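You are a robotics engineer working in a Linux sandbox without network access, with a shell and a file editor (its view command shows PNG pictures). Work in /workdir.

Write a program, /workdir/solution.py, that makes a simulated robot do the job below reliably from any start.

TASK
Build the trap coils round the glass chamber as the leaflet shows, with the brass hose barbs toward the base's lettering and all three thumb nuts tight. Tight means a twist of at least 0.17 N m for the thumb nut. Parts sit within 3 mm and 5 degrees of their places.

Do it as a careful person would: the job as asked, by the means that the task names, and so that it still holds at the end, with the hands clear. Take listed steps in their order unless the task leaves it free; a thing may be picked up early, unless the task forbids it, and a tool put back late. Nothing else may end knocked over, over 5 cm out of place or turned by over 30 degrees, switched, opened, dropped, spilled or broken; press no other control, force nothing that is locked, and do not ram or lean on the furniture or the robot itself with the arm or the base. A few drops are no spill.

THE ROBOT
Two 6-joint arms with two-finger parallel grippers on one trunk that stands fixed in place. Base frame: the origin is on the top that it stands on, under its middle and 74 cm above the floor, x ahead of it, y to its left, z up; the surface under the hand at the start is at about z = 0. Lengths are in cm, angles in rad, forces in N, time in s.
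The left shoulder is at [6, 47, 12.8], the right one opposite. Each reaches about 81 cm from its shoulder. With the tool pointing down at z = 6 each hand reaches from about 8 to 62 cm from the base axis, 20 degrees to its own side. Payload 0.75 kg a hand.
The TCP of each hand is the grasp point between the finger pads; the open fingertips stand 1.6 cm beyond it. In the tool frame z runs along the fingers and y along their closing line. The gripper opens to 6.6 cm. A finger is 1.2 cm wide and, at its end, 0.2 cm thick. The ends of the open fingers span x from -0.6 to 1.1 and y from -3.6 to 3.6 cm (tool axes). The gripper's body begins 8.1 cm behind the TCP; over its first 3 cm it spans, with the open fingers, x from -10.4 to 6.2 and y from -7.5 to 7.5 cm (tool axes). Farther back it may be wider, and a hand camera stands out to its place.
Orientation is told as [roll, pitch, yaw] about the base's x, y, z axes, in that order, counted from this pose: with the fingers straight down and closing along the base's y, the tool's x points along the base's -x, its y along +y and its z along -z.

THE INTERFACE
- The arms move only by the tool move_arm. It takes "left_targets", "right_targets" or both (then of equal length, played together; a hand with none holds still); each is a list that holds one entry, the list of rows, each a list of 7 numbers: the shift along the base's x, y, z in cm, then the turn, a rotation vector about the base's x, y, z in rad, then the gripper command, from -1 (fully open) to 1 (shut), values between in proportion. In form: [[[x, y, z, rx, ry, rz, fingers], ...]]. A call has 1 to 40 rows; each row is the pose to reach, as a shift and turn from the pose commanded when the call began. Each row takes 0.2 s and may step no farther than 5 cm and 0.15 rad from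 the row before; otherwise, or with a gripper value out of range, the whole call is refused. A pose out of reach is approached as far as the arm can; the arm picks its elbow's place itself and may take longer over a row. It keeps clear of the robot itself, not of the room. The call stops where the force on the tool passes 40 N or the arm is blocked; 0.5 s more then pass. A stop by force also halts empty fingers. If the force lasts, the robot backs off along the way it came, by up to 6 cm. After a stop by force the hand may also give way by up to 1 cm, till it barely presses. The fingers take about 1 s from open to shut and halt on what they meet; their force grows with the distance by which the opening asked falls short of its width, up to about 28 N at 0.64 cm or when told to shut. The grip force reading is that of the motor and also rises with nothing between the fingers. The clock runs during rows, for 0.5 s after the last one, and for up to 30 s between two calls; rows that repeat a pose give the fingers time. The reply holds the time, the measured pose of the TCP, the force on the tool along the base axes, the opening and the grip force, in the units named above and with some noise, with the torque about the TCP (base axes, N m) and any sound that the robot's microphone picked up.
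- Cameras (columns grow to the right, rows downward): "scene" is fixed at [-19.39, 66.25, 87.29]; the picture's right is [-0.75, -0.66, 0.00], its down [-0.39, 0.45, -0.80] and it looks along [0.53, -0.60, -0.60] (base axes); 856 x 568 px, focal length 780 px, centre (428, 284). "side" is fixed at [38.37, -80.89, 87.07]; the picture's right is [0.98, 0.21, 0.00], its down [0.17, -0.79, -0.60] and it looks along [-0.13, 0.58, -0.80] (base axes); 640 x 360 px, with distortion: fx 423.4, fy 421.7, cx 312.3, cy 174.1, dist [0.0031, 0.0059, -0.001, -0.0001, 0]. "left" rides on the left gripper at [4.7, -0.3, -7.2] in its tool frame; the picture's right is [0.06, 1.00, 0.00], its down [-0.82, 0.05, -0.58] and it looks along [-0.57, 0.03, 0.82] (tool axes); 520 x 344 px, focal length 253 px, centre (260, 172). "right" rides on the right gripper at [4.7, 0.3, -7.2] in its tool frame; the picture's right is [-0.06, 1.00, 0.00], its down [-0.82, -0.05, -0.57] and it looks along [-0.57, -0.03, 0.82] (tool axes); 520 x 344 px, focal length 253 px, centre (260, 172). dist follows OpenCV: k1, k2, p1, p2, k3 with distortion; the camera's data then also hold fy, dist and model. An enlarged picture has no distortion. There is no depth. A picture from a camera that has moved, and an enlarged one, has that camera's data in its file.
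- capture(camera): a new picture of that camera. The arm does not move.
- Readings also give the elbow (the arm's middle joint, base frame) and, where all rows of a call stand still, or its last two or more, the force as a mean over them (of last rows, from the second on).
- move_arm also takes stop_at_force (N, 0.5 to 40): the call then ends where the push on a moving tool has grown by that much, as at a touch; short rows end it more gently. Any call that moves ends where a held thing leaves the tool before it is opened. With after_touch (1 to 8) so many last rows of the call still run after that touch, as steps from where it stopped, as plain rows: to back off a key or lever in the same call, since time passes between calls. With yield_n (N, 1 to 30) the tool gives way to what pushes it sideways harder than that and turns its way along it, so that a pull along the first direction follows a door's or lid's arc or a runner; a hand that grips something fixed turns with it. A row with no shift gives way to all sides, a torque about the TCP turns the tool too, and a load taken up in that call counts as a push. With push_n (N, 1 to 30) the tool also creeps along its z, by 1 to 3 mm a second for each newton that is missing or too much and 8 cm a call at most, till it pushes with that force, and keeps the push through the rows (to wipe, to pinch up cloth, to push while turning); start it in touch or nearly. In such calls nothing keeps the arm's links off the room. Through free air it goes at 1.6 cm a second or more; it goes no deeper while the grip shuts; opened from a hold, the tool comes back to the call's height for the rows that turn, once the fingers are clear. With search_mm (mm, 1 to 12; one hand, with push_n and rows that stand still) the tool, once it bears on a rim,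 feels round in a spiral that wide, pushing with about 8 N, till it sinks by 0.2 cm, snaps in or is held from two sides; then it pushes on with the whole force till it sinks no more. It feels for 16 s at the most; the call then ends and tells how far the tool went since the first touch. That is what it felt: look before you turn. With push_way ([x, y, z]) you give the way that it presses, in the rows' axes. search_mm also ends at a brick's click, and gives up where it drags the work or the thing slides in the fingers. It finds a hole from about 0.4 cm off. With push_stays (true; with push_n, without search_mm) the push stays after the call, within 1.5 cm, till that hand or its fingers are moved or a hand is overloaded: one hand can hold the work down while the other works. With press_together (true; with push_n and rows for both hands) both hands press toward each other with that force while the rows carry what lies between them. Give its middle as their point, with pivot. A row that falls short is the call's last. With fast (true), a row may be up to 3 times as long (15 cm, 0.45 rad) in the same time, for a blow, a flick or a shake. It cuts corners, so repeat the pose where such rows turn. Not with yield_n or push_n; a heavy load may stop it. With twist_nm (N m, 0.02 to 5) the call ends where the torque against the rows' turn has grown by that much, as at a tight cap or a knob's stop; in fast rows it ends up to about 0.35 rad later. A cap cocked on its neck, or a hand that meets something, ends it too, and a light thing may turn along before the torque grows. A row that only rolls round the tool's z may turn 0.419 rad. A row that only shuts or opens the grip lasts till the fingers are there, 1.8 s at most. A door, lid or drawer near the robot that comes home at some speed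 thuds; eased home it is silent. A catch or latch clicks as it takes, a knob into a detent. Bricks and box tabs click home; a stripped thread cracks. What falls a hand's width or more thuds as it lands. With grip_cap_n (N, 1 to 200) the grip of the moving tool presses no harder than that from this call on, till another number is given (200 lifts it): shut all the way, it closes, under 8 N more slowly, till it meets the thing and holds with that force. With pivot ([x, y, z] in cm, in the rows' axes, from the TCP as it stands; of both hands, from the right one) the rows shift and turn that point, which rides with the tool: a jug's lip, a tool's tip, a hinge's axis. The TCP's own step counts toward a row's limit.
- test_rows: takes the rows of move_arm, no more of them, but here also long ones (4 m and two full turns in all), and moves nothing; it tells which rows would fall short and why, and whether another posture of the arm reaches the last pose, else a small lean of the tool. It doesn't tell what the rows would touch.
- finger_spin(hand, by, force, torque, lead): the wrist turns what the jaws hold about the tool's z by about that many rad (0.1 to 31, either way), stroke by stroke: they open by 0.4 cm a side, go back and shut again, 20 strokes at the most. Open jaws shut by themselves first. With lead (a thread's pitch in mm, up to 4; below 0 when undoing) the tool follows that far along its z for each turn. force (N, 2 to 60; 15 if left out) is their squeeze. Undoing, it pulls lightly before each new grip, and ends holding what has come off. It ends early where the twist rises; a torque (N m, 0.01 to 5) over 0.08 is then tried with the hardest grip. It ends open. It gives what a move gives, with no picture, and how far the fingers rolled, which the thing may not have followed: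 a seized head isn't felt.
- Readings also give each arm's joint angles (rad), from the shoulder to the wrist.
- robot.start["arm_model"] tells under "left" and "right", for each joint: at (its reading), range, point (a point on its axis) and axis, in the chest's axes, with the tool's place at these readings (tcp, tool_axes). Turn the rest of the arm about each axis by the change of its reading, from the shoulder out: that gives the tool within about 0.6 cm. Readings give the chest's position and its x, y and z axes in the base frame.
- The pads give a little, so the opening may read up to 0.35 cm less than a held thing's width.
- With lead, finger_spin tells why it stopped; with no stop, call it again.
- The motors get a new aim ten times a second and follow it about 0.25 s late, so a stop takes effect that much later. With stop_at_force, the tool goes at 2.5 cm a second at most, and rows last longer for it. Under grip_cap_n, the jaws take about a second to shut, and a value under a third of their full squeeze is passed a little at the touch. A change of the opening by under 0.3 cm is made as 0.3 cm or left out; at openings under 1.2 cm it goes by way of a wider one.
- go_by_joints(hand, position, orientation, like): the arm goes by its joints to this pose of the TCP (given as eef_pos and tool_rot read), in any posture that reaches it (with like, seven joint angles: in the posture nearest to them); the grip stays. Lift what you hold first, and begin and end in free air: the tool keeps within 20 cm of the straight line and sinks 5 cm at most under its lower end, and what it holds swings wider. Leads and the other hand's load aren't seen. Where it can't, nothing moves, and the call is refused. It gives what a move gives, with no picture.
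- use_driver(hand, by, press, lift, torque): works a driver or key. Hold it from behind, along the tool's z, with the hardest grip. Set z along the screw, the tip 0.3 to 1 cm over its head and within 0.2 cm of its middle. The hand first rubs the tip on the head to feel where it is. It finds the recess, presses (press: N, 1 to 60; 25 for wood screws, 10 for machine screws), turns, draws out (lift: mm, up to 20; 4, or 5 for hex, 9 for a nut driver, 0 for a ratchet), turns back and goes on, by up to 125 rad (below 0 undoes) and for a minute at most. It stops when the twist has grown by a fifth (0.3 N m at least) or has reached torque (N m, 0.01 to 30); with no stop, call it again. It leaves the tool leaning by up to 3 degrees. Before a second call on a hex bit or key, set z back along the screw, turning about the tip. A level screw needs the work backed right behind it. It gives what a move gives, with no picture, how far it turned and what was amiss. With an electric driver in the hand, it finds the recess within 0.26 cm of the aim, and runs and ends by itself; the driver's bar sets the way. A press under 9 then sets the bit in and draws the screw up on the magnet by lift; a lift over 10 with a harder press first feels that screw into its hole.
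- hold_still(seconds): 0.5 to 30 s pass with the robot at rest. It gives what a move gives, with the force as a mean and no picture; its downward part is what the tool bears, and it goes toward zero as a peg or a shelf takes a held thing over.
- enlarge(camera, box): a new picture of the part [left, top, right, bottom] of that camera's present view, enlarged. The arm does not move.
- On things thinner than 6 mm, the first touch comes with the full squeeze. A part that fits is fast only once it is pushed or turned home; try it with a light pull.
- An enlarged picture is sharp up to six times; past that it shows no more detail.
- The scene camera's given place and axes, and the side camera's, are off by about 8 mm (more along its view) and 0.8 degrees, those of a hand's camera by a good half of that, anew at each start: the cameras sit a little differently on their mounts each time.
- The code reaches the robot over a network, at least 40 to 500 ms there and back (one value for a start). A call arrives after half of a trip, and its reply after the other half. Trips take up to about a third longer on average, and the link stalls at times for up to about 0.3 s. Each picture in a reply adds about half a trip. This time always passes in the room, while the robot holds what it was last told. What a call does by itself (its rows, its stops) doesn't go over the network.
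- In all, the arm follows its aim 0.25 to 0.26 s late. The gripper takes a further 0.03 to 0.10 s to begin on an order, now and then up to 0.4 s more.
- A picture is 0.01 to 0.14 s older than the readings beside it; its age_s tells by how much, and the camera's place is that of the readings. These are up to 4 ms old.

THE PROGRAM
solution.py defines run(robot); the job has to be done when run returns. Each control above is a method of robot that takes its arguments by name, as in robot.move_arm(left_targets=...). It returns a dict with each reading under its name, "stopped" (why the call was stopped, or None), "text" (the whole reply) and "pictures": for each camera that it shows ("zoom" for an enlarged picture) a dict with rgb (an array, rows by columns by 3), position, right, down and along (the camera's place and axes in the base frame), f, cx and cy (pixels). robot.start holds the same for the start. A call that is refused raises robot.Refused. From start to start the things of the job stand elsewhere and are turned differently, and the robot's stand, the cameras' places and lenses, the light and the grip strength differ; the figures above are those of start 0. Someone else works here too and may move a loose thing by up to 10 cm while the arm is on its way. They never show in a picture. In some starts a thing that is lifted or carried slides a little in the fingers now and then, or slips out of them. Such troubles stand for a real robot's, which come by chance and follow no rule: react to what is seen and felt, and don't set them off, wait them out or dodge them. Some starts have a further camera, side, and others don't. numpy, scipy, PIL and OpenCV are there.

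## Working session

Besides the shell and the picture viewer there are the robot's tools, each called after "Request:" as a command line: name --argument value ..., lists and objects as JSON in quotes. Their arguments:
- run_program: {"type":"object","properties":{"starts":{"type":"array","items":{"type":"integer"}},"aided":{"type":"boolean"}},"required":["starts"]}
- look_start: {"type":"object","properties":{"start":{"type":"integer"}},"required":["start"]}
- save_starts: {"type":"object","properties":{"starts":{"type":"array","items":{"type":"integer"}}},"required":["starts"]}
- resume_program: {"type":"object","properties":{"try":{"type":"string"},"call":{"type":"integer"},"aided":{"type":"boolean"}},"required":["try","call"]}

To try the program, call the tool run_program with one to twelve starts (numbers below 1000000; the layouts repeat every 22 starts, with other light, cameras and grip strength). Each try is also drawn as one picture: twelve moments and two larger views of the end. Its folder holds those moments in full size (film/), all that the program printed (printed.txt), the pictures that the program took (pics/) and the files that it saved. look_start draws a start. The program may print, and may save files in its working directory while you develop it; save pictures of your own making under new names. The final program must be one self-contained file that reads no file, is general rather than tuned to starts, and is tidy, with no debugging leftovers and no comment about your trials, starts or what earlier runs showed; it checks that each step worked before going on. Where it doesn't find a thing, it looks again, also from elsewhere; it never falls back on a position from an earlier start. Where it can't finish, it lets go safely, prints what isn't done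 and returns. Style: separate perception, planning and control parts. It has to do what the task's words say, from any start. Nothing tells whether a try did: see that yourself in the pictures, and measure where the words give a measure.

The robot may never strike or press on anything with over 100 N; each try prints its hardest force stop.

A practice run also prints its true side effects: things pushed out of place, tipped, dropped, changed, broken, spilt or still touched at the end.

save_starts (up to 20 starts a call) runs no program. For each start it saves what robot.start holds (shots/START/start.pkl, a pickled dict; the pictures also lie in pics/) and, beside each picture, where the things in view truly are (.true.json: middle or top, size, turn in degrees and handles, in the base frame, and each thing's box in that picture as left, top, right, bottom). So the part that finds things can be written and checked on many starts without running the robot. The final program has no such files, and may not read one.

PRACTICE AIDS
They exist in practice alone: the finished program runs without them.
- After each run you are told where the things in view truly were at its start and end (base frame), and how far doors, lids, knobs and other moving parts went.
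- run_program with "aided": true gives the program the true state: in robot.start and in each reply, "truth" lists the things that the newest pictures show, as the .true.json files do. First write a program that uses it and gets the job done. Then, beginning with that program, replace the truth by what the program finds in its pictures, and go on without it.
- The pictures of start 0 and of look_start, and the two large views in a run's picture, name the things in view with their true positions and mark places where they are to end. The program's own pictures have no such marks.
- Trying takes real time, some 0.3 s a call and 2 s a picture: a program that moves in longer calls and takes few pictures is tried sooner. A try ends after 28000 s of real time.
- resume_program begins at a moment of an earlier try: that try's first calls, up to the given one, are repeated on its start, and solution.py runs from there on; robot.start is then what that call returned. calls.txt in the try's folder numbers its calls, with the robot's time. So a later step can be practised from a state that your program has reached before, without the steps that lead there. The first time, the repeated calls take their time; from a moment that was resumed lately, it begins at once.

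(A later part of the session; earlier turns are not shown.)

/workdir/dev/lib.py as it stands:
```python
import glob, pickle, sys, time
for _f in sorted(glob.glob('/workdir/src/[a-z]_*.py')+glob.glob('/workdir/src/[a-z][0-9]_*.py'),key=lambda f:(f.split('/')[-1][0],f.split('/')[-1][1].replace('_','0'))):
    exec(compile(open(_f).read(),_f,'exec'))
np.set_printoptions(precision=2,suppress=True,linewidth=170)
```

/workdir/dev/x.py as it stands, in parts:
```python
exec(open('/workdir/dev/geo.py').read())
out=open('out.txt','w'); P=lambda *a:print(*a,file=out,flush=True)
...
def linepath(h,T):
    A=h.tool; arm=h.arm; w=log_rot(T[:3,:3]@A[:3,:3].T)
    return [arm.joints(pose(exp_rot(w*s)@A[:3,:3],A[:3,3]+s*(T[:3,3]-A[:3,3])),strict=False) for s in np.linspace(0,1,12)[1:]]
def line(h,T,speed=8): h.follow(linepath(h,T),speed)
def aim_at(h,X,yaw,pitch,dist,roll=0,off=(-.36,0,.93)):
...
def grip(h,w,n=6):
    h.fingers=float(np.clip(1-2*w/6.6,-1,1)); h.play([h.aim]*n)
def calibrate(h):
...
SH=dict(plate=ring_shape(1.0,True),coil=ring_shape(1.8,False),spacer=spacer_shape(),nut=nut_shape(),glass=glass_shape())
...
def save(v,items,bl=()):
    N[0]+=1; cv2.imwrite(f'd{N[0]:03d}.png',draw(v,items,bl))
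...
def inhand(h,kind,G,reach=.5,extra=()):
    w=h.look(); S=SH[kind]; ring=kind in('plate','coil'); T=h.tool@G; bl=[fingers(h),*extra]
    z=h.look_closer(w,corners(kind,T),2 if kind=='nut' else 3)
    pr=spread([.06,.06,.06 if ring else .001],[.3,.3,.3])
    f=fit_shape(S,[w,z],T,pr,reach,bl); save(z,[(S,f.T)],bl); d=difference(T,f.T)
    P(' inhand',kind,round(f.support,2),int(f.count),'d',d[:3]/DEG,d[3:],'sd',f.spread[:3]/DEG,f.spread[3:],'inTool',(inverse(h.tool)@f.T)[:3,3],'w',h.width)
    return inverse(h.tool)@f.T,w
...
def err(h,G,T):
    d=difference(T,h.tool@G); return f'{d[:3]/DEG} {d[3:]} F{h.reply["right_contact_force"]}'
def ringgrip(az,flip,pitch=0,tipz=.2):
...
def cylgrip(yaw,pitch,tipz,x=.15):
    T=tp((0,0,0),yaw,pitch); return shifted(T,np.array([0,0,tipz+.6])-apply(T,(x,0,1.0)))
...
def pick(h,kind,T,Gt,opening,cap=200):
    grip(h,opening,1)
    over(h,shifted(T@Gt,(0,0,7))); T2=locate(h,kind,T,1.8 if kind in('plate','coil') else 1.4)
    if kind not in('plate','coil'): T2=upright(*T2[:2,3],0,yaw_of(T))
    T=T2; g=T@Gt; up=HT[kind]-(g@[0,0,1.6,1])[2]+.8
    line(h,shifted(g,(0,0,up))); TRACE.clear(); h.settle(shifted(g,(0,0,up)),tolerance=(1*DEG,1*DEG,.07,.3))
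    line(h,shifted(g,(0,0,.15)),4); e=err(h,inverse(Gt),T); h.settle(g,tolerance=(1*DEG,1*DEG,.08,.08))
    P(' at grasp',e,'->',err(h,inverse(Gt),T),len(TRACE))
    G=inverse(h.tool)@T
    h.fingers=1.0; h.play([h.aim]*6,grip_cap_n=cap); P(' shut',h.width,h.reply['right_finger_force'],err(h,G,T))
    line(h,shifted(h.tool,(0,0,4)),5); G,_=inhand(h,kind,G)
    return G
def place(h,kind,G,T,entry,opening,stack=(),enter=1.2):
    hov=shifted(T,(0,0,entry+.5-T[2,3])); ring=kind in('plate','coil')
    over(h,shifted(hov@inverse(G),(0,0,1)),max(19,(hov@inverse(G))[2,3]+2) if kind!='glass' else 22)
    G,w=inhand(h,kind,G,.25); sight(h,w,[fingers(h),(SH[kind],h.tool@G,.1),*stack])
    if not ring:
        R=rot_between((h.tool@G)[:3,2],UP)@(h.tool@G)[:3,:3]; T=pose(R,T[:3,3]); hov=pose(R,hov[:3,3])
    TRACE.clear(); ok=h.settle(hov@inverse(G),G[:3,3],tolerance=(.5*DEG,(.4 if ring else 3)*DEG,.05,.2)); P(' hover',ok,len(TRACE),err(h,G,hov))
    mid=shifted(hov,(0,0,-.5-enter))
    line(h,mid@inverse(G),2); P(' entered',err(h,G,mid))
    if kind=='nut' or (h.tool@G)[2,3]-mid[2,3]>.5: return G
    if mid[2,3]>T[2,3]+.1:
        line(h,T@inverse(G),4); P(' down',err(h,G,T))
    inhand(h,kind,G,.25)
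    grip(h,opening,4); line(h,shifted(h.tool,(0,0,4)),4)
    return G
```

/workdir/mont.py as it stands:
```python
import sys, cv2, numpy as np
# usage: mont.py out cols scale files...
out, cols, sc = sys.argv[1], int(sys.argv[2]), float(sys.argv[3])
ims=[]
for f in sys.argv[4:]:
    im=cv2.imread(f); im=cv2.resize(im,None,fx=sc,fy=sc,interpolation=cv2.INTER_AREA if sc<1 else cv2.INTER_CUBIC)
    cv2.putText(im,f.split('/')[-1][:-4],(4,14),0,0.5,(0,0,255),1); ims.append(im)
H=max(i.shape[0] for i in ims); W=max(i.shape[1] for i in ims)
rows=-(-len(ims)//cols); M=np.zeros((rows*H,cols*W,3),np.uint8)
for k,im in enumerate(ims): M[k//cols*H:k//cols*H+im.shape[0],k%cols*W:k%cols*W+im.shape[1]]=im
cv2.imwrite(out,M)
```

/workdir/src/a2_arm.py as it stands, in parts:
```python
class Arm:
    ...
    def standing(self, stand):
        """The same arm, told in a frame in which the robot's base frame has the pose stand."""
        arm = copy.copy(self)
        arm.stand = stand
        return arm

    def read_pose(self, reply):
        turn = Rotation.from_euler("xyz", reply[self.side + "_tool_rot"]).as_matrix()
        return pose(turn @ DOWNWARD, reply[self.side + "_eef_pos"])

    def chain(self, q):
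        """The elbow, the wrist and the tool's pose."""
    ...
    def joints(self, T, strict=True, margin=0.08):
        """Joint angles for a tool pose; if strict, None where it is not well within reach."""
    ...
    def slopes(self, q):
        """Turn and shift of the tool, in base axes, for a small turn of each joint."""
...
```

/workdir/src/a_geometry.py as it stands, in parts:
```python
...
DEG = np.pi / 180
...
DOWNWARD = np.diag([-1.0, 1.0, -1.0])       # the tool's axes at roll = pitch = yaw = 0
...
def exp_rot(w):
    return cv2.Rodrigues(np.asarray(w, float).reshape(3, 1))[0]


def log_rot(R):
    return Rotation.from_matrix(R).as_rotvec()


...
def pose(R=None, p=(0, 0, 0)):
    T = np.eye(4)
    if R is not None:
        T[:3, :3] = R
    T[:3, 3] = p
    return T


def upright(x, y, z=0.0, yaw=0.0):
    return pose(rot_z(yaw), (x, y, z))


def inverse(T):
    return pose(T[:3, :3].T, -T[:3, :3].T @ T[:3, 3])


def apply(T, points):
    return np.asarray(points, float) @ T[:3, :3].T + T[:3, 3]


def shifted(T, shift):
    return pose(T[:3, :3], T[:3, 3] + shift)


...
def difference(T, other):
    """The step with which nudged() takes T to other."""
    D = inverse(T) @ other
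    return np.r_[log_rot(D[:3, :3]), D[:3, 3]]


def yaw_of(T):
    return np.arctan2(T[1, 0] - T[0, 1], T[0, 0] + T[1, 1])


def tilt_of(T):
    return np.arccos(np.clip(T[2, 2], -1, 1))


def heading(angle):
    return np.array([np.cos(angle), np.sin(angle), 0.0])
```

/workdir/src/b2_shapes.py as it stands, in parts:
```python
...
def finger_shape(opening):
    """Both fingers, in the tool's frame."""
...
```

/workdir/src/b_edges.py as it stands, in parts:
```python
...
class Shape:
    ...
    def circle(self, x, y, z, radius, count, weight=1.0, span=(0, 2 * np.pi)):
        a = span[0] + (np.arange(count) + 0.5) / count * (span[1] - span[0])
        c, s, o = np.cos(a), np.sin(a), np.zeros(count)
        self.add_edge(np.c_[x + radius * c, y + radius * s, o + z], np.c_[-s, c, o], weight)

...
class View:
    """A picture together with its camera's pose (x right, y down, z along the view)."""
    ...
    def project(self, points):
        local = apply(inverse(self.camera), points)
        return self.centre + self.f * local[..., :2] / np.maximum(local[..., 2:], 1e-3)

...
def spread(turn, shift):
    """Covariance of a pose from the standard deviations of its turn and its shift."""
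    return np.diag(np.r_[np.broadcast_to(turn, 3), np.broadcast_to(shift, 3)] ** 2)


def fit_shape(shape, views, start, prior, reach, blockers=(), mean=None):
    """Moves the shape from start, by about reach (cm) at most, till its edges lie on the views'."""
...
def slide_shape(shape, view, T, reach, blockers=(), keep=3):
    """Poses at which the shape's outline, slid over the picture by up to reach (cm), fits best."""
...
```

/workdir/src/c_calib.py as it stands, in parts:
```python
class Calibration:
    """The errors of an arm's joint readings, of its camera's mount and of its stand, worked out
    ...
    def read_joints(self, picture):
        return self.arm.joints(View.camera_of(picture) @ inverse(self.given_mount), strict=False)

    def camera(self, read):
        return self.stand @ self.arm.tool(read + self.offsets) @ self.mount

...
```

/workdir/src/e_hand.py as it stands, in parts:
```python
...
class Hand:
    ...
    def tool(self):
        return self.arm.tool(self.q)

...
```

View /tmp/a.png

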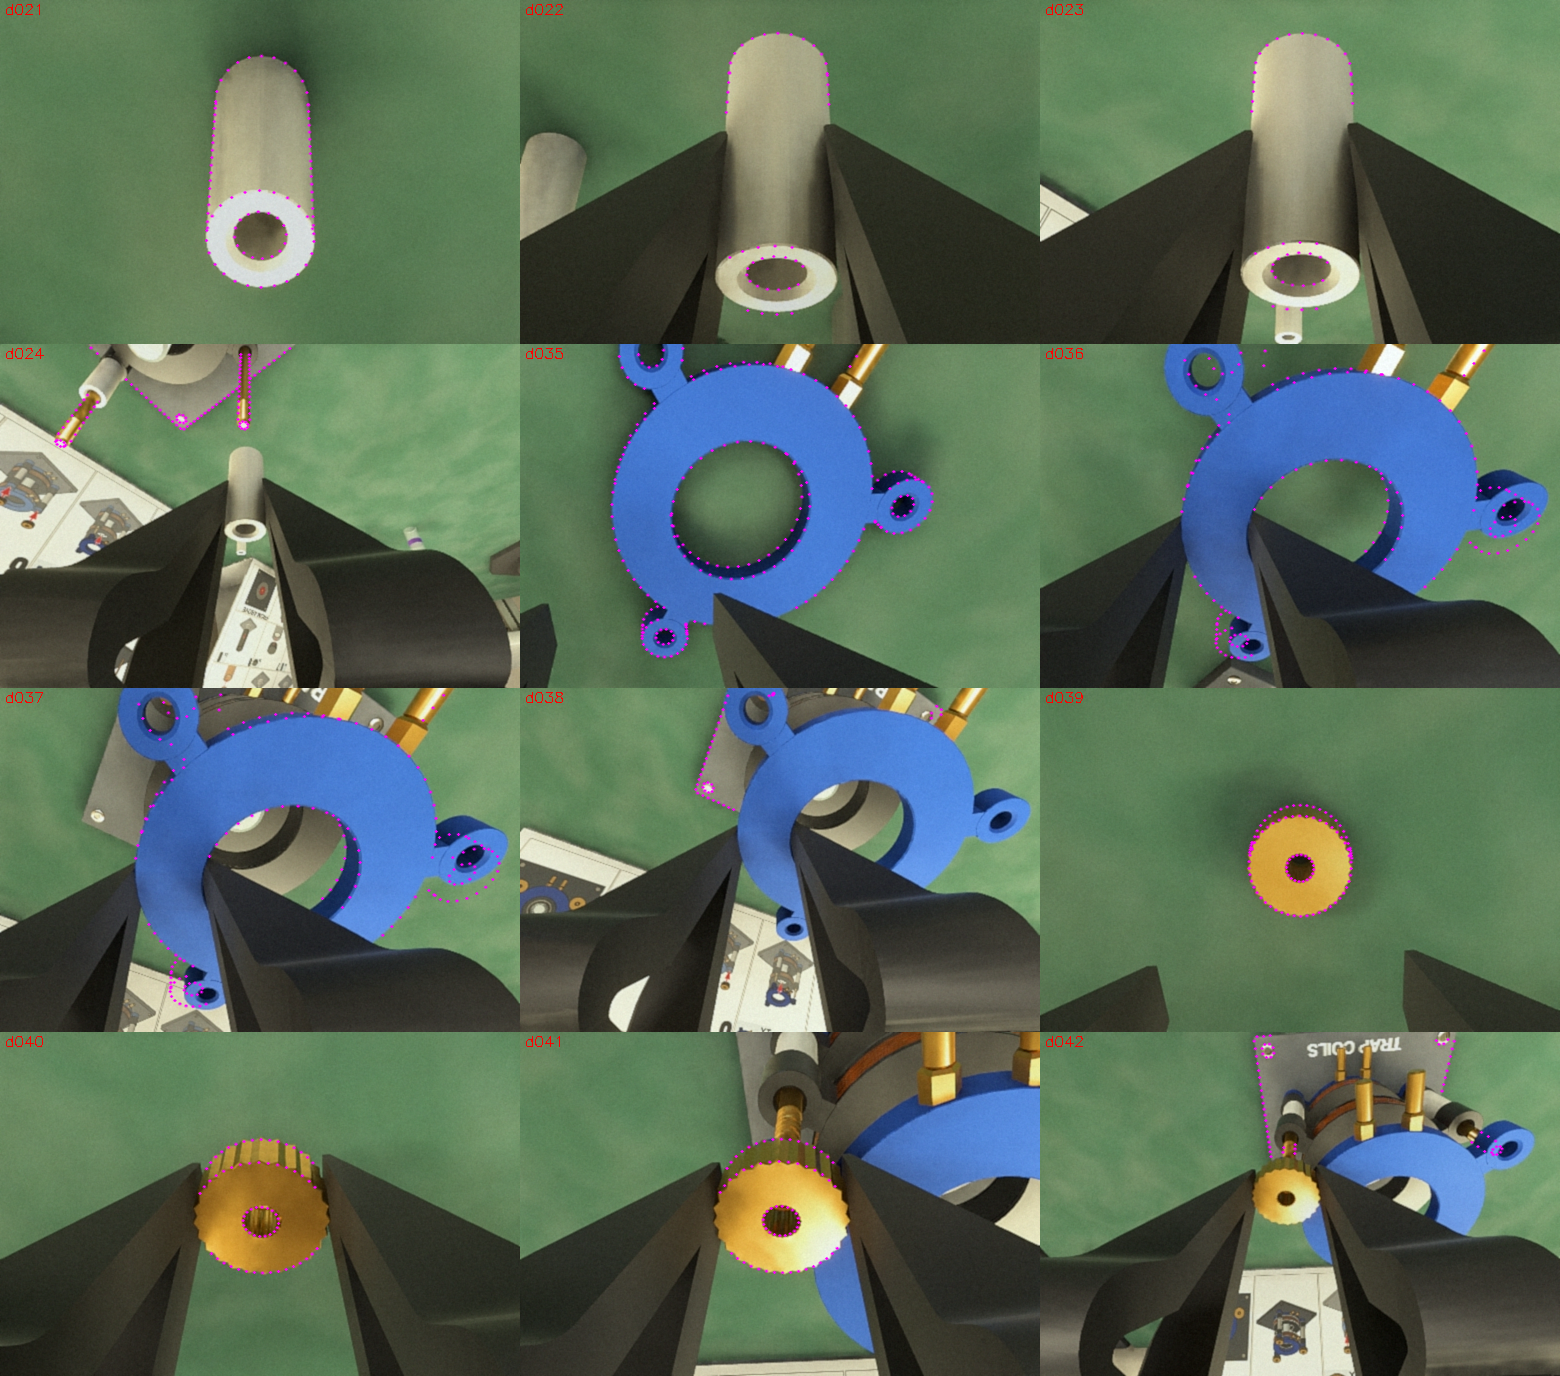

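```bash
cd /workdir; cat > dev/plotlog.py <<'E'
exec(open('/workdir/dev/geo.py').read())
L=pickle.load(open(sys.argv[1],'rb'))
W,H=1500,190; im=np.full((6*H,W,3),255,np.uint8); X=lambda i:int(30+i*(W-40)/len(L)); R=[20,40,40,20,20,20]
Y=lambda j,e:int(j*H+H/2-np.clip(e/R[j],-1,1)*(H/2-3))
for i,l in enumerate(L):
    if l['width']<2.4: cv2.rectangle(im,(X(i-.5),0),(X(i+.5),6*H),(210,250,250),-1)
for j in range(6):
    for e in range(-R[j],R[j]+1,10): cv2.line(im,(30,Y(j,e)),(W,Y(j,e)),(0,0,0) if abs(e)==R[j] else (200,200,200),1); cv2.putText(im,str(e),(0,Y(j,e)+4),0,.35,(0,0,0))
for i,l in enumerate(L):
    A=l['aims']
    if len(A)<3 or np.abs(A-l['aim0']).max()<1e-9: continue
    mv=l['after']-l['before']; e=(A[-2]-l['after'])*1e3; way=np.sign(np.round((A[-2]-A[-1])*1e3,1))
    for j in range(6):
        p=(X(i),Y(j,e[j]))
        if way[j]==0: cv2.circle(im,p,1,(0,0,0) if abs(mv[j])<7e-4 else (0,160,0),-1); continue
        c=(0,0,255) if way[j]>0 else (255,0,0); t=-1 if abs(mv[j])>7e-4 else 1
        if len(A)>3: cv2.circle(im,p,4,c,t)
        else: cv2.rectangle(im,(p[0]-2,p[1]-2),(p[0]+2,p[1]+2),c,t)
cv2.imwrite('/tmp/a.png',im)
E
python3 dev/plotlog.py runs/012_start0/log.pkl
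```

```text
(no output)
```

View /tmp/a.png

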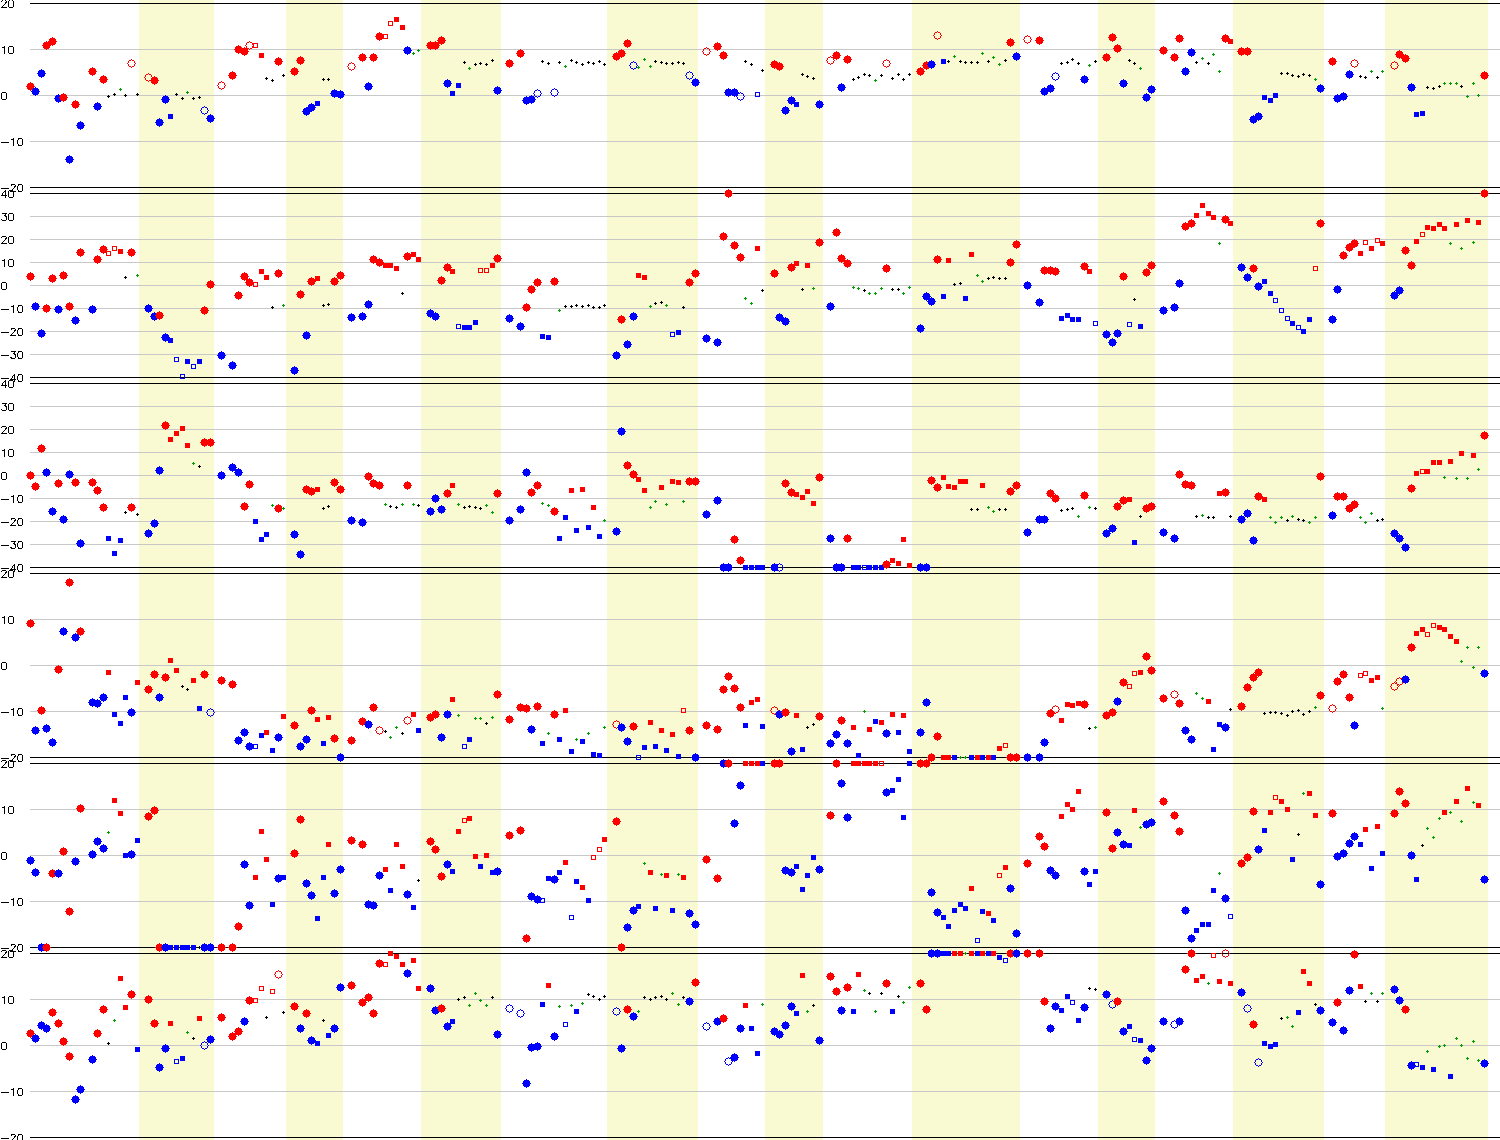

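```bash
cd /workdir; cat > /tmp/kf.py <<'E'
exec(open('/workdir/dev/geo.py').read())
from scipy.optimize import minimize
st=pickle.load(open('shots/0/start.pkl','rb')); arm=Arm(st,'right')
L=pickle.load(open('runs/012_start0/log.pkl','rb'))[:-16]
D=[]
for l in L:
    A=l['aims']
    if len(A)<3 or np.abs(A-l['aim0']).max()<1e-9: continue
    mv=l['after']-l['before']; e=(A[-2]-l['after']); way=np.sign(np.round((A[-2]-A[-1])*1e3,1))
    q=l['after']; J=arm.slopes(q); el,wr,T=arm.chain(q); z=T[:3,2]
    full=np.abs(A[-2]-A[-1])>.95*np.array([4.0, 11.0, 10.0, 4.5, 4.5, 4.0]) * 1e-3
    ok=full&(np.abs(mv)>1e-3)&(abs(l['force'][2])<8)
    d=difference(arm.tool(l['aim0']),arm.tool(A[-1]))
    D.append(dict(e=e,way=way,ok=ok,Ji=np.linalg.inv(J),J=J,q=q,n=len(A),turn=np.linalg.norm(d[:3]),dist=np.linalg.norm(d[3:]),held=l['width']<2.4,v=(A[-3]-A[-4]) if len(A)>3 else np.zeros(6)))
def run(h,show=False):
    h=np.exp(h); n=6+6+6+4+6
    x=np.zeros(n); x[6:12]=[4e-3,.011,.01,.0045,.0045,.004]
    Pm=np.diag(np.r_[[.01]*3,[.5]*3,[.003]*6,[1e-5]*6,[.02]*4,[.5]*6]**2); ll=0; R=[]
    for d in D:
        Pm[:6,:6]+=np.diag(np.r_[[h[0]**2+(h[2]*d['turn'])**2]*3,[h[1]**2+(h[3]*d['dist'])**2]*3])
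        Pm[12:18,12:18]+=np.eye(6)*(h[4]**2)*(d['dist']+.1)
        q=d['q']; H=np.zeros((6,n)); H[:,:6]=d['Ji']; H[:,6:12]=np.diag(d['way']); H[:,12:18]=np.eye(6)
        s1,s2=np.sin(q[1]),np.sin(q[1]+q[2]); H[1,18]=s1; H[1,19]=s2; H[2,20]=s2; H[4,21]=np.sin(q[1]+q[2]+q[4]); H[:,22:28]=np.diag(d['v'])
        Rm=d['Ji']@np.diag(np.r_[[h[5]]*3,[h[6]]*3]**2)@d['Ji'].T+np.eye(6)*(h[7] if d['n']==3 else h[8]+h[9]*d['dist'])**2
        k=d['ok']
        if not k.any(): continue
        H=H[k]; S=H@Pm@H.T+Rm[np.ix_(k,k)]; r=d['e'][k]-H@x; Si=np.linalg.inv(S); m=r@Si@r
        ll+=np.linalg.slogdet(S)[1]+(8+k.sum())*np.log(1+m/8)
        K=Pm@H.T@Si/max(1,m/12); x=x+K@r; Pm=Pm-K@H@Pm
        rr=np.full(6,np.nan); rr[k]=r; R.append((d['n'],d['dist'],rr,x[:6].copy()))
    if show:
        print('F',x[6:12]*1e3,'g',x[18:22]*1e3,'v',x[22:])
        for nm,sel in(('settle',lambda r:r[0]==3),('short',lambda r:r[0]>3 and r[1]<5),('long',lambda r:r[1]>=5)):
            a=np.array([r[2] for r in R if sel(r)]); print(nm,len(a),np.nanmedian(np.abs(a),0)*1e3*1.48)
        for r in R[::20]: print(r[3][:3]*1e3,r[3][3:])
    return ll
h0=np.log([1e-3,.03,.003,.003,2e-4,1e-3,.03,1e-3,2e-3,1e-4])
r=minimize(run,h0,method='Powell',options=dict(maxiter=4,xtol=.1)); np.set_printoptions(precision=4); print(np.exp(r.x),r.fun); np.set_printoptions(precision=2); run(r.x,True)
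E
time python3 /tmp/kf.py
```

```text
[0.0002 0.0031 0.0083 0.     0.     0.0009 0.0494 0.0019 0.0024 0.    ] -8049.320354660458
F [ 4.55 10.66  7.6   3.01  4.27  3.65] g [-13.41 -11.93  -9.21  -2.91] v [0.22 0.12 0.08 0.22 0.05 0.16]
settle 110 [2.31 3.14 3.91 2.65 4.61 4.54]
short 48 [4.65 5.12 3.48 2.77 3.85 4.88]
long 58 [3.12 5.64 6.05 3.32 5.26 3.91]
[ 2.54  2.95 -0.11] [0.   0.   0.11]
[-14.82   0.54  -0.78] [ 0.12  0.11 -0.42]
[ -8.07 -11.39   2.9 ] [ 0.15  0.13 -0.45]
[-13.69  -4.05   2.14] [ 0.16  0.12 -0.36]
[-10.25  -8.68   1.32] [ 0.13  0.11 -0.37]
[-12.51  -8.5    0.66] [ 0.13  0.1  -0.38]
[-12.12  -2.95  -2.52] [ 0.15  0.12 -0.36]
[-12.74  -0.76  -4.77] [ 0.14  0.11 -0.35]
[-13.41   2.79   2.92] [ 0.13  0.1  -0.35]
[-14.75   3.71   0.98] [ 0.12  0.12 -0.29]
[-13.08   3.02   0.82] [ 0.15  0.12 -0.32]
real	0m5.612s
user	0m5.704s
sys	0m0.067s
```

```bash
cd /workdir; python3 - <<'E'
s=open('/tmp/kf.py').read()
s=s.replace("H[:,:6]=d['Ji'];","H[:,:6]=d['Ji']; H[:,:3]=d['Ji'][:,:3]@d['R'];").replace("J=J,q=q,","J=J,q=q,R=T[:3,:3],")
open('/tmp/kf.py','w').write(s)
E
python3 /tmp/kf.py; python3 -c "
import pickle
for i in range(6):
    s=pickle.load(open(f'shots/{i}/start.pkl','rb')); print(s['right_eef_pos'],s['right_tool_rot'],s['left_eef_pos'],s['left_tool_rot'])"
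```

```text
[0.     0.0031 0.     0.     0.     0.0009 0.0517 0.0018 0.0023 0.    ] -8244.37188501284
F [ 4.59 10.5   7.58  3.06  4.15  3.78] g [-13.51 -11.78 -10.56  -2.86] v [0.2  0.14 0.08 0.31 0.06 0.08]
settle 110 [2.41 2.96 3.35 2.35 3.94 4.74]
short 48 [3.17 5.04 3.61 2.66 3.57 3.78]
long 58 [2.1  3.93 3.48 2.79 4.65 2.74]
[-2.56  2.97  0.06] [0.   0.   0.11]
[ 9.42 11.85 -0.52] [ 0.11  0.09 -0.43]
[ 9.67 11.12 -0.97] [ 0.11  0.08 -0.42]
[ 9.54 11.13 -1.18] [ 0.13  0.08 -0.38]
[ 9.33 10.99 -1.2 ] [ 0.1   0.07 -0.39]
[ 9.39 11.06 -0.9 ] [ 0.14  0.1  -0.4 ]
[ 9.42 11.17 -0.76] [ 0.12  0.09 -0.4 ]
[ 9.46 11.15 -0.78] [ 0.12  0.09 -0.39]
[ 9.43 11.15 -0.75] [ 0.11  0.09 -0.38]
[ 9.27 11.07 -0.95] [ 0.09  0.1  -0.34]
[ 9.38 11.05 -0.92] [ 0.11  0.09 -0.36]
[27.11, -31.95, 34.95] [-0.011, 0.012, 0.002] [29.98, 46.96, 32.39] [0.001, 0.018, 0.002]
[35.13, -46.83, 33.34] [-0.002, 0.019, 0.002] [30.03, 46.94, 32.44] [0.002, 0.016, -0.007]
[29.36, -36.95, 32.8] [-0.007, 0.016, 0.0] [29.97, 46.95, 32.4] [0.002, 0.018, -0.002]
[31.99, -42.68, 28.67] [-0.005, 0.016, -0.002] [39.6, 47.15, 28.03] [-0.002, 0.017, 0.0]
[27.49, -31.68, 36.32] [-0.012, 0.016, 0.0] [30.02, 46.86, 32.41] [0.0, 0.016, 0.002]
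[36.97, -39.04, 26.32] [-0.005, 0.016, 0.004] [39.57, 46.91, 25.64] [0.002, 0.019, -0.003]
```

```bash
cd /workdir; cat > src/e_hand.py <<'E'
# ======================================================================================
# CONTROL
# ======================================================================================
class Stopped(Exception):
    """A move ended early, on a force or a blocked arm."""


class Lag:
    """Learns, with a Kalman filter, by how much the soft joints trail their aim.

    The state holds the error of the commanded pose as the program reckons it (turn in tool axes,
    shift), each joint's friction, four terms for the arm's weight and a slow drift of each joint.
    """

    FRICTION = np.array([4.6, 10.5, 7.6, 3.1, 4.2, 3.8]) * 1e-3
    WEIGHT = np.array([-13.5, -11.8, -10.6, -2.9]) * 1e-3
    SCATTER = spread(0.001, 0.05)

    def __init__(self, arm):
        self.arm = arm
        self.state = np.r_[np.zeros(6), self.FRICTION, self.WEIGHT, np.zeros(6)]
        self.covariance = np.diag(np.r_[np.zeros(6), 0.3 * self.FRICTION, 0.3 * self.WEIGHT, np.zeros(6)] ** 2)
        self.doubt_command(0.012, 0.4)

    def doubt_command(self, turn, shift):
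        self.covariance[:6], self.covariance[:, :6] = 0, 0
        self.covariance[:6, :6] = spread(turn, shift)

    def doubt_load(self):
        self.covariance[16:, 16:] += np.diag(np.array([0, 3, 3, 1, 1, 0]) ** 2 * 1e-6)

    @staticmethod
    def terms(q, way):
        weight = np.zeros((6, 4))
        weight[[1, 1, 2, 4], range(4)] = np.sin([q[1], q[1] + q[2], q[1] + q[2], q[1] + q[2] + q[4]])
        return np.hstack([np.diag(way), weight, np.eye(6)])

    def lead(self, q, way=np.zeros(6)):
        """What to add to the aim so that joints that turn this way (+1, 0, -1) arrive at q."""
        return self.terms(q, way) @ self.state[6:]

    def learn(self, aim, before, after, way):
        """Takes in one move through free air; returns the correction of the commanded pose."""
        self.state[16:] *= 0.93
        self.covariance[16:] *= 0.93
        self.covariance[:, 16:] *= 0.93
        self.covariance[16:, 16:] += np.eye(6) * 0.0007 ** 2
        by_pose = np.linalg.inv(self.arm.slopes(after))
        by_pose[:, :3] = by_pose[:, :3] @ self.arm.tool(after)[:3, :3]
        H = np.hstack([-by_pose, self.terms(after, way)])
        surprise = aim - after - H @ self.state
        telling = (np.abs(way) == 1) & (((after - before) * way > 7e-4) | (surprise * way > 0))
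        if telling.any():
            noise = (by_pose @ self.SCATTER @ by_pose.T + np.eye(6) * 0.002 ** 2)[np.ix_(telling, telling)]
            H, surprise = H[telling], surprise[telling]
            weight = np.linalg.inv(H @ self.covariance @ H.T + noise)
            gain = self.covariance @ H.T @ weight / max(1.0, surprise @ weight @ surprise / 14)
            self.state = self.state + gain @ surprise
            self.covariance = self.covariance - gain @ H @ self.covariance
        correction, self.state[:6] = self.state[:6].copy(), 0
        return correction


class Hand:
    """Moves one arm in the kit's frame and works its gripper and its camera."""

    FULL_OPENING = 6.6

    def __init__(self, robot, side, stand):
        self.robot, self.side = robot, side
        self.nominal = Arm(robot.start, side)
        self.calibration = Calibration(self.nominal, robot.start, stand)
        self.lag, self.fingers = Lag(self.nominal), -1.0
        self.resume(robot.start)

    # ---- readings
    def take(self, reply):
        self.reply = reply
        self.read = self.nominal.joints(self.nominal.read_pose(reply), strict=False)
        self.width = float(reply[self.side + "_gripper_width"])

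    def resume(self, reply):
        """Takes a reply after which the commanded pose is known only roughly."""
        self.take(reply)
        self.command = self.nominal.tool(self.read + self.lag.lead(self.read))
        self.lag.doubt_command(0.012, 0.4)

    @property
    def arm(self):
        return self.nominal.standing(self.calibration.stand)

    @property
    def q(self):
        return self.read + self.calibration.offsets

    @property
    def tool(self):
        return self.arm.tool(self.q)

    def view(self, picture):
        self.read = self.calibration.read_joints(picture)
        view = View(picture, self.calibration.camera(self.read))
        view.read, view.blockers = self.read, [(finger_shape(self.width), self.tool, 0.1)]
        return view

    def look(self):
        return self.view(self.robot.capture(camera=self.side)["pictures"][self.side])

    def look_closer(self, whole, points, most=5.0):
        """An enlarged view that just holds these points."""
        box = framing(whole, points, most)
        return self.view(self.robot.enlarge(camera=self.side, box=box)["pictures"]["zoom"])

    # ---- moves
    def send(self, poses, **options):
        """Commands these poses of the tool (in the robot's frame), in as many calls as that takes."""
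        poses = within_row_limits(self.command, poses)
        for first in range(0, len(poses), 40):
            rows = [[float(v) for v in np.r_[T[:3, 3] - self.command[:3, 3],
                                             log_rot(T[:3, :3] @ self.command[:3, :3].T), self.fingers]]
                    for T in poses[first:first + 40]]
            self.take(self.robot.move_arm(**{self.side + "_targets": [rows]}, **options))
            self.command = poses[first + len(rows) - 1]
            if self.reply["stopped"]:
                self.command = self.nominal.tool(self.read)
                self.lag.doubt_command(0.01, 0.4)
                raise Stopped(self.reply["stopped"])

    def drive(self, reads, ways, free):
        """Takes the joints through these readings against their friction, then lets them rest."""
        before = self.read
        aims = [read + self.lag.lead(read, way) for read, way in zip(reads, ways)]
        self.send([self.nominal.tool(aim) for aim in aims + [aims[-1], reads[-1] + self.lag.lead(reads[-1])]])
        LOG.append(dict(goal=reads[-1], before=before, after=self.read, way=ways[-1], n=len(reads), free=free, aim=aims[-1]))
        if free:
            correction = self.lag.learn(aims[-1], before, self.read, ways[-1])
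            self.command = shifted(self.command @ pose(exp_rot(correction[:3])), correction[3:])

    def follow(self, path, speed=14.0, free=True):
        """Runs along joint waypoints, easing in and out; speed is in cm/s."""
        path = np.array([self.q] + list(path))
        tools = [self.arm.tool(q) for q in path]
        steps = [difference(a, b) for a, b in zip(tools, tools[1:])]
        rows = np.cumsum([0] + [max(np.linalg.norm(s[3:]) / (0.2 * speed), np.linalg.norm(s[:3]) / 0.12, 1e-6)
                                for s in steps])
        ramp = [0.12, 0.3, 0.6] if rows[-1] > 2.1 else [0.3] if rows[-1] > 0.7 else []
        marks = np.cumsum(ramp + [1.0] * max(int(np.ceil(rows[-1] - 2 * sum(ramp))), 1) + ramp[::-1])
        qs = np.array([np.interp(marks * rows[-1] / marks[-1], rows, column) for column in path.T]).T
        ways = [np.zeros(6)]
        for move in np.diff(np.vstack([self.q, qs]), axis=0):
            ways.append(np.clip(ways[-1] + move / 0.003, -1, 1))
        self.drive(qs - self.calibration.offsets, [np.trunc(way) for way in ways[1:]], free)

    def straight(self, T, speed=8.0, free=True):
        self.follow([self.arm.joints(step, strict=False) for step in between(self.tool, T, 8)], speed, free)

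    def miss(self, T, focus, tolerance):
        """The tool's turn and the focus point's shift still to go to T, in units of the tolerance."""
        now = self.tool
        return np.r_[log_rot(T[:3, :3] @ now[:3, :3].T), apply(T, focus) - apply(now, focus)] / tolerance

    def nudge(self, T, focus, tolerance, free=True):
        """One small step toward T, made with as few joints as will do."""
        slopes = self.arm.slopes(self.q)
        slopes[3:] += np.cross(slopes[:3].T, self.tool[:3, :3] @ focus).T
        step = fewest_joints(slopes / tolerance[:, None], self.miss(T, focus, tolerance))
        if np.abs(step).max() > 0.06:
            return self.straight(T, 4.0, free)
        count = int(np.ceil(np.abs(step).max() / 0.008))
        self.drive([self.read + step * (k + 1) / count for k in range(count)], [np.sign(step)] * count, free)

    def settle(self, T, focus, tolerance, tries=14):
        """Nudges the tool till it is at T; focus is the point that matters, in the tool's frame."""
        for attempt in range(tries + 1):
            miss = self.miss(T, focus, tolerance)
            if max(np.hypot(*miss[:2]), abs(miss[2]), np.hypot(*miss[3:5]), abs(miss[5])) < 1 + attempt / 20:
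                TRACE.append(attempt)
                return True
            if attempt < tries:
                self.nudge(T, focus, tolerance)
        TRACE.append(99)
        return False

    def open_to(self, width):
        self.fingers = float(np.clip(1 - 2 * width / self.FULL_OPENING, -1, 1))
        self.send([self.command] * 3)
        self.lag.doubt_load()

    def shut(self, force):
        self.fingers = 1.0
        self.send([self.command] * 6, grip_cap_n=force)
        self.lag.doubt_load()


def limits(tilt, yaw, aside, height):
    """A tolerance for settling: degrees of tilt and of yaw, cm sideways and in height."""
    return np.array([tilt * DEG, tilt * DEG, yaw * DEG, aside, aside, height])


def within_row_limits(start, poses):
    rows = []
    for T in poses:
        step = difference(start, T)
        rows += between(start, T, int(max(np.linalg.norm(step[:3]) / 0.14, np.linalg.norm(step[3:]) / 4.5)) + 1)
        start = T
    return rows


def fewest_joints(slopes, error):
    """A joint step that removes the error, moving as few joints as it can: each adds scatter."""
    best, lowest = None, np.inf
    scatter = np.sum((slopes * 0.0012) ** 2, axis=0) + 0.03
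    for chosen in itertools.product((False, True), repeat=6):
        chosen = np.array(chosen)
        if chosen.any():
            step = np.zeros(6)
            step[chosen] = np.linalg.lstsq(slopes[:, chosen], error, rcond=1e-3)[0]
            cost = np.sum((slopes @ step - error) ** 2) + 0.4 * scatter[chosen].sum()
            if cost < lowest:
                best, lowest = step, cost
    return best


def framing(view, points, most):
    """A box of the view's own proportions round these points, enlarged by most at the most."""
    pixels = np.clip(view.project(points) + 0.5, 0, view.size)
    low, high = pixels.min(axis=0), pixels.max(axis=0)
    half = view.size / 2 * np.clip(np.max((high - low) / view.size), 1 / most, 1)
    middle = np.clip((low + high) / 2, half, view.size - half)
    return [float(v) for v in np.r_[middle - half, middle + half]]


TRACE, LOG = [], []
E
python3 - <<'E'
p='/workdir/src/a_geometry.py'; s=open(p).read()
s=s.replace('''def yaw_of(T):''','''def between(T, other, count):
    """So many poses along the straight way from T to other, the last of them other itself."""
    turn = log_rot(other[:3, :3] @ T[:3, :3].T)
    return [pose(exp_rot(turn * share) @ T[:3, :3], T[:3, 3] + share * (other[:3, 3] - T[:3, 3]))
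            for share in np.arange(1, count + 1) / count]


def yaw_of(T):''')
open(p,'w').write(s)
p='/workdir/dev/x.py'; s=open(p).read()
s=s.replace("def line(h,T,speed=8): h.follow(linepath(h,T),speed)","def line(h,T,speed=8,free=True): h.straight(T,speed,free)")
s=s.replace("h.fingers=float(np.clip(1-2*w/6.6,-1,1)); h.play([h.aim]*n)","h.open_to(w)")
s=s.replace("h.settle(shifted(g,(0,0,up)),tolerance=(1*DEG,1*DEG,.07,.3))","h.settle(shifted(g,(0,0,up)),np.zeros(3),limits(1,1,.1,.3))").replace("h.settle(g,tolerance=(1*DEG,1*DEG,.08,.08))","h.settle(g,np.array([0,0,1.]),limits(.7,1,.08,.08))").replace("err(h,inverse(Gt),T),len(TRACE))","err(h,inverse(Gt),T),TRACE)")
s=s.replace("h.fingers=1.0; h.play([h.aim]*6,grip_cap_n=cap);","h.shut(cap);")
s=s.replace("tolerance=(.5*DEG,(.4 if ring else 3)*DEG,.05,.2)); P(' hover',ok,len(TRACE)","limits(.6,.4 if ring else 3,.05,.15)); P(' hover',ok,TRACE")
s=s.replace("line(h,mid@inverse(G),2); P(' entered'","h.nudge(mid@inverse(G),G[:3,3],limits(3,1,.06,.1),False); P(' entered'").replace("entry+.5-T","entry+.35-T").replace("-.5-enter","-.35-enter").replace("line(h,T@inverse(G),4)","line(h,T@inverse(G),4,False)").replace("enter=1.2","enter=.8")
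open(p,'w').write(s)
E
cat > solution.py <<'E'
exec(open('/workdir/dev/x.py').read())
def run(robot):
  try: run2(robot)
  finally: pickle.dump(LOG,open('log.pkl','wb'))
def run2(robot):
    h=Hand(robot,'right',upright(-35,18)); calibrate(h)
    def at(x,y,yaw=0,back=0): 
        e=heading((yaw+90)*DEG); return upright(x-34.8-back*e[0],y+18.7-back*e[1],0,(yaw+90)*DEG)
    st=[]
    for (x,y),k,lead in(((36.6,-38.2),2,1.0),((49.7,-48.7),0,1.0)):
        T=at(x,y,-90); G=pick(h,'nut',T,cylgrip(0,0,.3,0),3.8); D=upright(*RODS[k][:2],10.2); place(h,'nut',G,D,ROD_TOP,3.4,st,.5)
        G,_=inhand(h,'nut',G,.25); P('nut',(h.tool@G)[:3,3]-RODS[k], 'q',h.q)
        for i in range(4):
            t0=h.reply['clock']; r=robot.finger_spin(hand='right',by=6.3 if i==0 else 31,torque=.25,lead=lead); h.resume(r); P(r['text'].split('chest axes')[1][60:].replace('\n',' | '),r['clock']-t0,h.width,r['right_contact_force'])
            w=h.look(); z=h.look_closer(w,RODS[k]+np.array([[2,2,10],[-2,-2,13],[2,-2,10],[-2,2,13]]),2.5); S=SH['nut']; c=slide_shape(S,w,h.tool@G,.8,w.blockers)
            f=max([fit_shape(S,[w,z],t,spread([.05,.05,.001],[.3,.3,.5]),.4,w.blockers) for _,t in c],key=lambda f:f.support); save(z,[(S,f.T)],w.blockers)
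            P('  tool',h.tool[:3,3]-RODS[k],round(tilt_of(h.tool@pose(DOWNWARD))/DEG,1),'nut',f.T[:3,3]-RODS[k],round(f.support,2),round(tilt_of(f.T)/DEG,1),'q',h.q)
        h.open_to(4); line(h,shifted(h.tool,(0,0,4))); P(LOG[-1]['after']-LOG[-1]['goal'])
    P(h.lag.state*1e3)
E
```

```text
(no output)
```

Request:
run_program --starts '[0]'

```text
start 0: the program crashed; ended at 58 s after 40 calls; force stops 0; side effects: none; picture: runs/013_start0/film.png
truly, at the start (base frame, cm): cooling plate middle [16.7, -11.2, 0.5], turned 150.0 degrees; magnet coil middle [38.4, -2.9, 0.9], turned 172.0 degrees; cooling plate middle [16.4, -30.9, 0.5], turned -80.0 degrees; magnet coil middle [45.2, -34.7, 0.9], turned -90.0 degrees; glass trap chamber middle [30.7, -27.0, 3.5], turned -97.0 degrees; spacer middle [41.4, 5.7, 1.8], turned 166.0 degrees; spacer middle [49.5, 6.9, 1.8], turned -164.0 degrees; spacer middle [49.6, -16.7, 1.8], turned 144.0 degrees; thumb nut middle [49.7, -48.7, 0.7], turned 9.0 degrees; thumb nut middle [36.6, -38.2, 0.7], turned 102.0 degrees; thumb nut middle [55.6, -47.1, 0.7], turned 87.0 degrees; heater sleeve middle [35.8, 47.8, 2.9], turned -90.0 degrees; narrow shield tube middle [45.8, 50.3, 4.5], turned -90.0 degrees; wide shield lid middle [28.8, 57.3, 0.8], turned -90.0 degrees; vapour cell middle [27.3, 22.8, 2.5], turned -90.0 degrees; copper solenoid middle [36.8, 21.8, 3.8], turned -90.0 degrees
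truly, at the end (base frame, cm): cooling plate middle [16.7, -11.2, 0.5], turned 150.0 degrees; magnet coil middle [38.4, -2.9, 0.9], turned 172.0 degrees; cooling plate middle [16.4, -30.9, 0.5], turned -80.0 degrees; magnet coil middle [45.2, -34.7, 0.9], turned -90.0 degrees; glass trap chamber middle [30.7, -27.0, 3.5], turned -97.0 degrees; spacer middle [41.4, 5.7, 1.8], turned 166.0 degrees; spacer middle [49.5, 6.9, 1.8], turned -164.0 degrees; spacer middle [49.6, -16.7, 1.8], turned 144.0 degrees; thumb nut middle [49.7, -48.7, 0.7], turned 9.0 degrees; thumb nut middle [36.8, -37.7, 0.7], turned 106.0 degrees; thumb nut middle [55.6, -47.1, 0.7], turned 87.0 degrees; dropper bottle middle [38.3, -66.0, 4.5], turned -90.0 degrees; swab tube middle [31.3, -66.0, 4.9], turned -90.0 degrees; heater sleeve middle [35.8, 47.8, 2.9], turned -90.0 degrees; lens brush middle [23.8, -66.0, 5.2], turned -90.0 degrees; leaflet middle [62.5, -18.0, 13.3], turned -90.0 degrees
Traceback (most recent call last):
  File "solution.py", line 3, in run
    try: run2(robot)
         ~~~~^^^^^^^
  File "solution.py", line 11, in run2
    T=at(x,y,-90); G=pick(h,'nut',T,cylgrip(0,0,.3,0),3.8); D=upright(*RODS[k][:2],10.2); place(h,'nut',G,D,ROD_TOP,3.4,st,.5)
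                     ~~~~^^^^^^^^^^^^^^^^^^^^^^^^^^^^^^^^^
  File "<string>", line 78, in pick
  File "<string>", line 11, in line
  File "/workdir/src/e_hand.py", line 155, in straight
    self.follow([self.arm.joints(step, strict=False) for step in between(self.tool, T, 8)], speed, free)
    ~~~~~~~~~~~^^^^^^^^^^^^^^^^^^^^^^^^^^^^^^^^^^^^^^^^^^^^^^^^^^^^^^^^^^^^^^^^^^^^^^^^^^^^^^^^^^^^^^^^^
  File "/workdir/src/e_hand.py", line 152, in follow
    self.drive(qs - self.calibration.offsets, [np.trunc(way) for way in ways[1:]], free)
    ~~~~~~~~~~^^^^^^^^^^^^^^^^^^^^^^^^^^^^^^^^^^^^^^^^^^^^^^^^^^^^^^^^^^^^^^^^^^^^^^^^^^
  File "/workdir/src/e_hand.py", line 133, in drive
    self.send([self.nominal.tool(aim) for aim in aims + [aims[-1], reads[-1] + self.lag.lead(reads[-1])]])
    ~~~~~~~~~^^^^^^^^^^^^^^^^^^^^^^^^^^^^^^^^^^^^^^^^^^^^^^^^^^^^^^^^^^^^^^^^^^^^^^^^^^^^^^^^^^^^^^^^^^^^^
  File "/workdir/src/e_hand.py", line 127, in send
    raise Stopped(self.reply["stopped"])
<run_path>.Stopped: stopped in row 7 (right hand): the held thing left the tool; the commanded pose is now the measured one
```

```bash
cd /workdir/runs/013_start0; cut -c1-330 out.txt;  python3 ../../mont.py /tmp/a.png 4 .75 d00[3-9].png d01[2-8].png
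```

```text
cal 0.89 574 pred err [ 0.01  0.02 -0.02] [ 0.   -0.01 -0.03] off [ 0.   -0.34 -0.33  2.04 -2.03 -1.19] [ 0.46 -0.49 -0.22] [ 0.29  0.56 -0.52] [-0.52  0.26 -0.02] 2.2
 locate nut 0.78 [  1.86 -19.41   0.01] moved [0.06 0.09] 0.0
 at grasp [0.04 0.15 0.03] [-0.03  0.01  0.08] F[-0.6, 0.5, -1.2] -> [0.04 0.04 0.02] [0.05 0.04 0.04] F[-2.0, -0.9, -0.4] [0, 1]
 shut 2.33 28.2 [ 0.05 -0.11 -0.06] [ 0.01 -0.01  0.  ] F[-0.6, -0.1, 1.0][ WARN:0@0.010] global loadsave.cpp:275 findDecoder imread_('d00[3-9].png'): can't open/read file: check file path/integrity
Traceback (most recent call last):
  File "/workdir/runs/013_start0/../../mont.py", line 6, in <module>
    im=cv2.imread(f); im=cv2.resize(im,None,fx=sc,fy=sc,interpolation=cv2.INTER_AREA if sc<1 else cv2.INTER_CUBIC)
                         ~~~~~~~~~~^^^^^^^^^^^^^^^^^^^^^^^^^^^^^^^^^^^^^^^^^^^^^^^^^^^^^^^^^^^^^^^^^^^^^^^^^^^^^^^
cv2.error: OpenCV(4.12.0) /io/opencv/modules/imgproc/src/resize.cpp:4208: error: (-215:Assertion failed) !ssize.empty() in function 'resize'
```

```bash
cd /workdir; python3 - <<'E'
p='/workdir/solution.py'; s=open(p).read()
s=s.replace("T=at(x,y,-90); G=pick(h,'nut',T,cylgrip(0,0,.3,0),3.8); D=","T=at(x,y,-90); G=None\n        while G is None:\n            try: G=pick(h,'nut',T,cylgrip(0,0,.3,0),3.8)\n            except Stopped as e: P(e,h.tool[:3,3],h.width)\n        D=")
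open(p,'w').write(s)
E
```

```text
(no output)
```

Request:
run_program --starts '[0]'

```text
start 0: the program ran to its end; ended at 416 s after 109 calls; force stops 0; side effects: none; picture: runs/014_start0/film.png
truly, at the start (base frame, cm): cooling plate middle [16.7, -11.2, 0.5], turned 150.0 degrees; magnet coil middle [38.4, -2.9, 0.9], turned 172.0 degrees; cooling plate middle [16.4, -30.9, 0.5], turned -80.0 degrees; magnet coil middle [45.2, -34.7, 0.9], turned -90.0 degrees; glass trap chamber middle [30.7, -27.0, 3.5], turned -97.0 degrees; spacer middle [41.4, 5.7, 1.8], turned 166.0 degrees; spacer middle [49.5, 6.9, 1.8], turned -164.0 degrees; spacer middle [49.6, -16.7, 1.8], turned 144.0 degrees; thumb nut middle [49.7, -48.7, 0.7], turned 9.0 degrees; thumb nut middle [36.6, -38.2, 0.7], turned 102.0 degrees; thumb nut middle [55.6, -47.1, 0.7], turned 87.0 degrees; heater sleeve middle [35.8, 47.8, 2.9], turned -90.0 degrees; narrow shield tube middle [45.8, 50.3, 4.5], turned -90.0 degrees; wide shield lid middle [28.8, 57.3, 0.8], turned -90.0 degrees; vapour cell middle [27.3, 22.8, 2.5], turned -90.0 degrees; copper solenoid middle [36.8, 21.8, 3.8], turned -90.0 degrees
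truly, at the end (base frame, cm): cooling plate middle [16.7, -11.2, 0.5], turned 150.0 degrees; magnet coil middle [38.4, -2.9, 0.9], turned 172.0 degrees; cooling plate middle [16.4, -30.9, 0.5], turned -80.0 degrees; magnet coil middle [45.2, -34.7, 0.9], turned -90.0 degrees; glass trap chamber middle [30.7, -27.0, 3.5], turned -97.0 degrees; spacer middle [41.4, 5.7, 1.8], turned 166.0 degrees; spacer middle [49.5, 6.9, 1.8], turned -164.0 degrees; spacer middle [49.6, -16.7, 1.8], turned 144.0 degrees; thumb nut middle [45.0, -41.1, 0.7], turned -9.0 degrees; thumb nut middle [32.2, -23.2, 11.2], turned 139.0 degrees; thumb nut middle [55.6, -47.1, 0.7], turned 87.0 degrees; leaflet middle [62.5, -18.0, 13.3], turned -90.0 degrees; heater sleeve middle [35.8, 47.8, 2.9], turned -90.0 degrees; narrow shield tube middle [45.8, 50.3, 4.5], turned -90.0 degrees; wide shield lid middle [28.8, 57.3, 0.8], turned -90.0 degrees; vapour cell middle [27.3, 22.8, 2.5], turned -90.0 degrees
```

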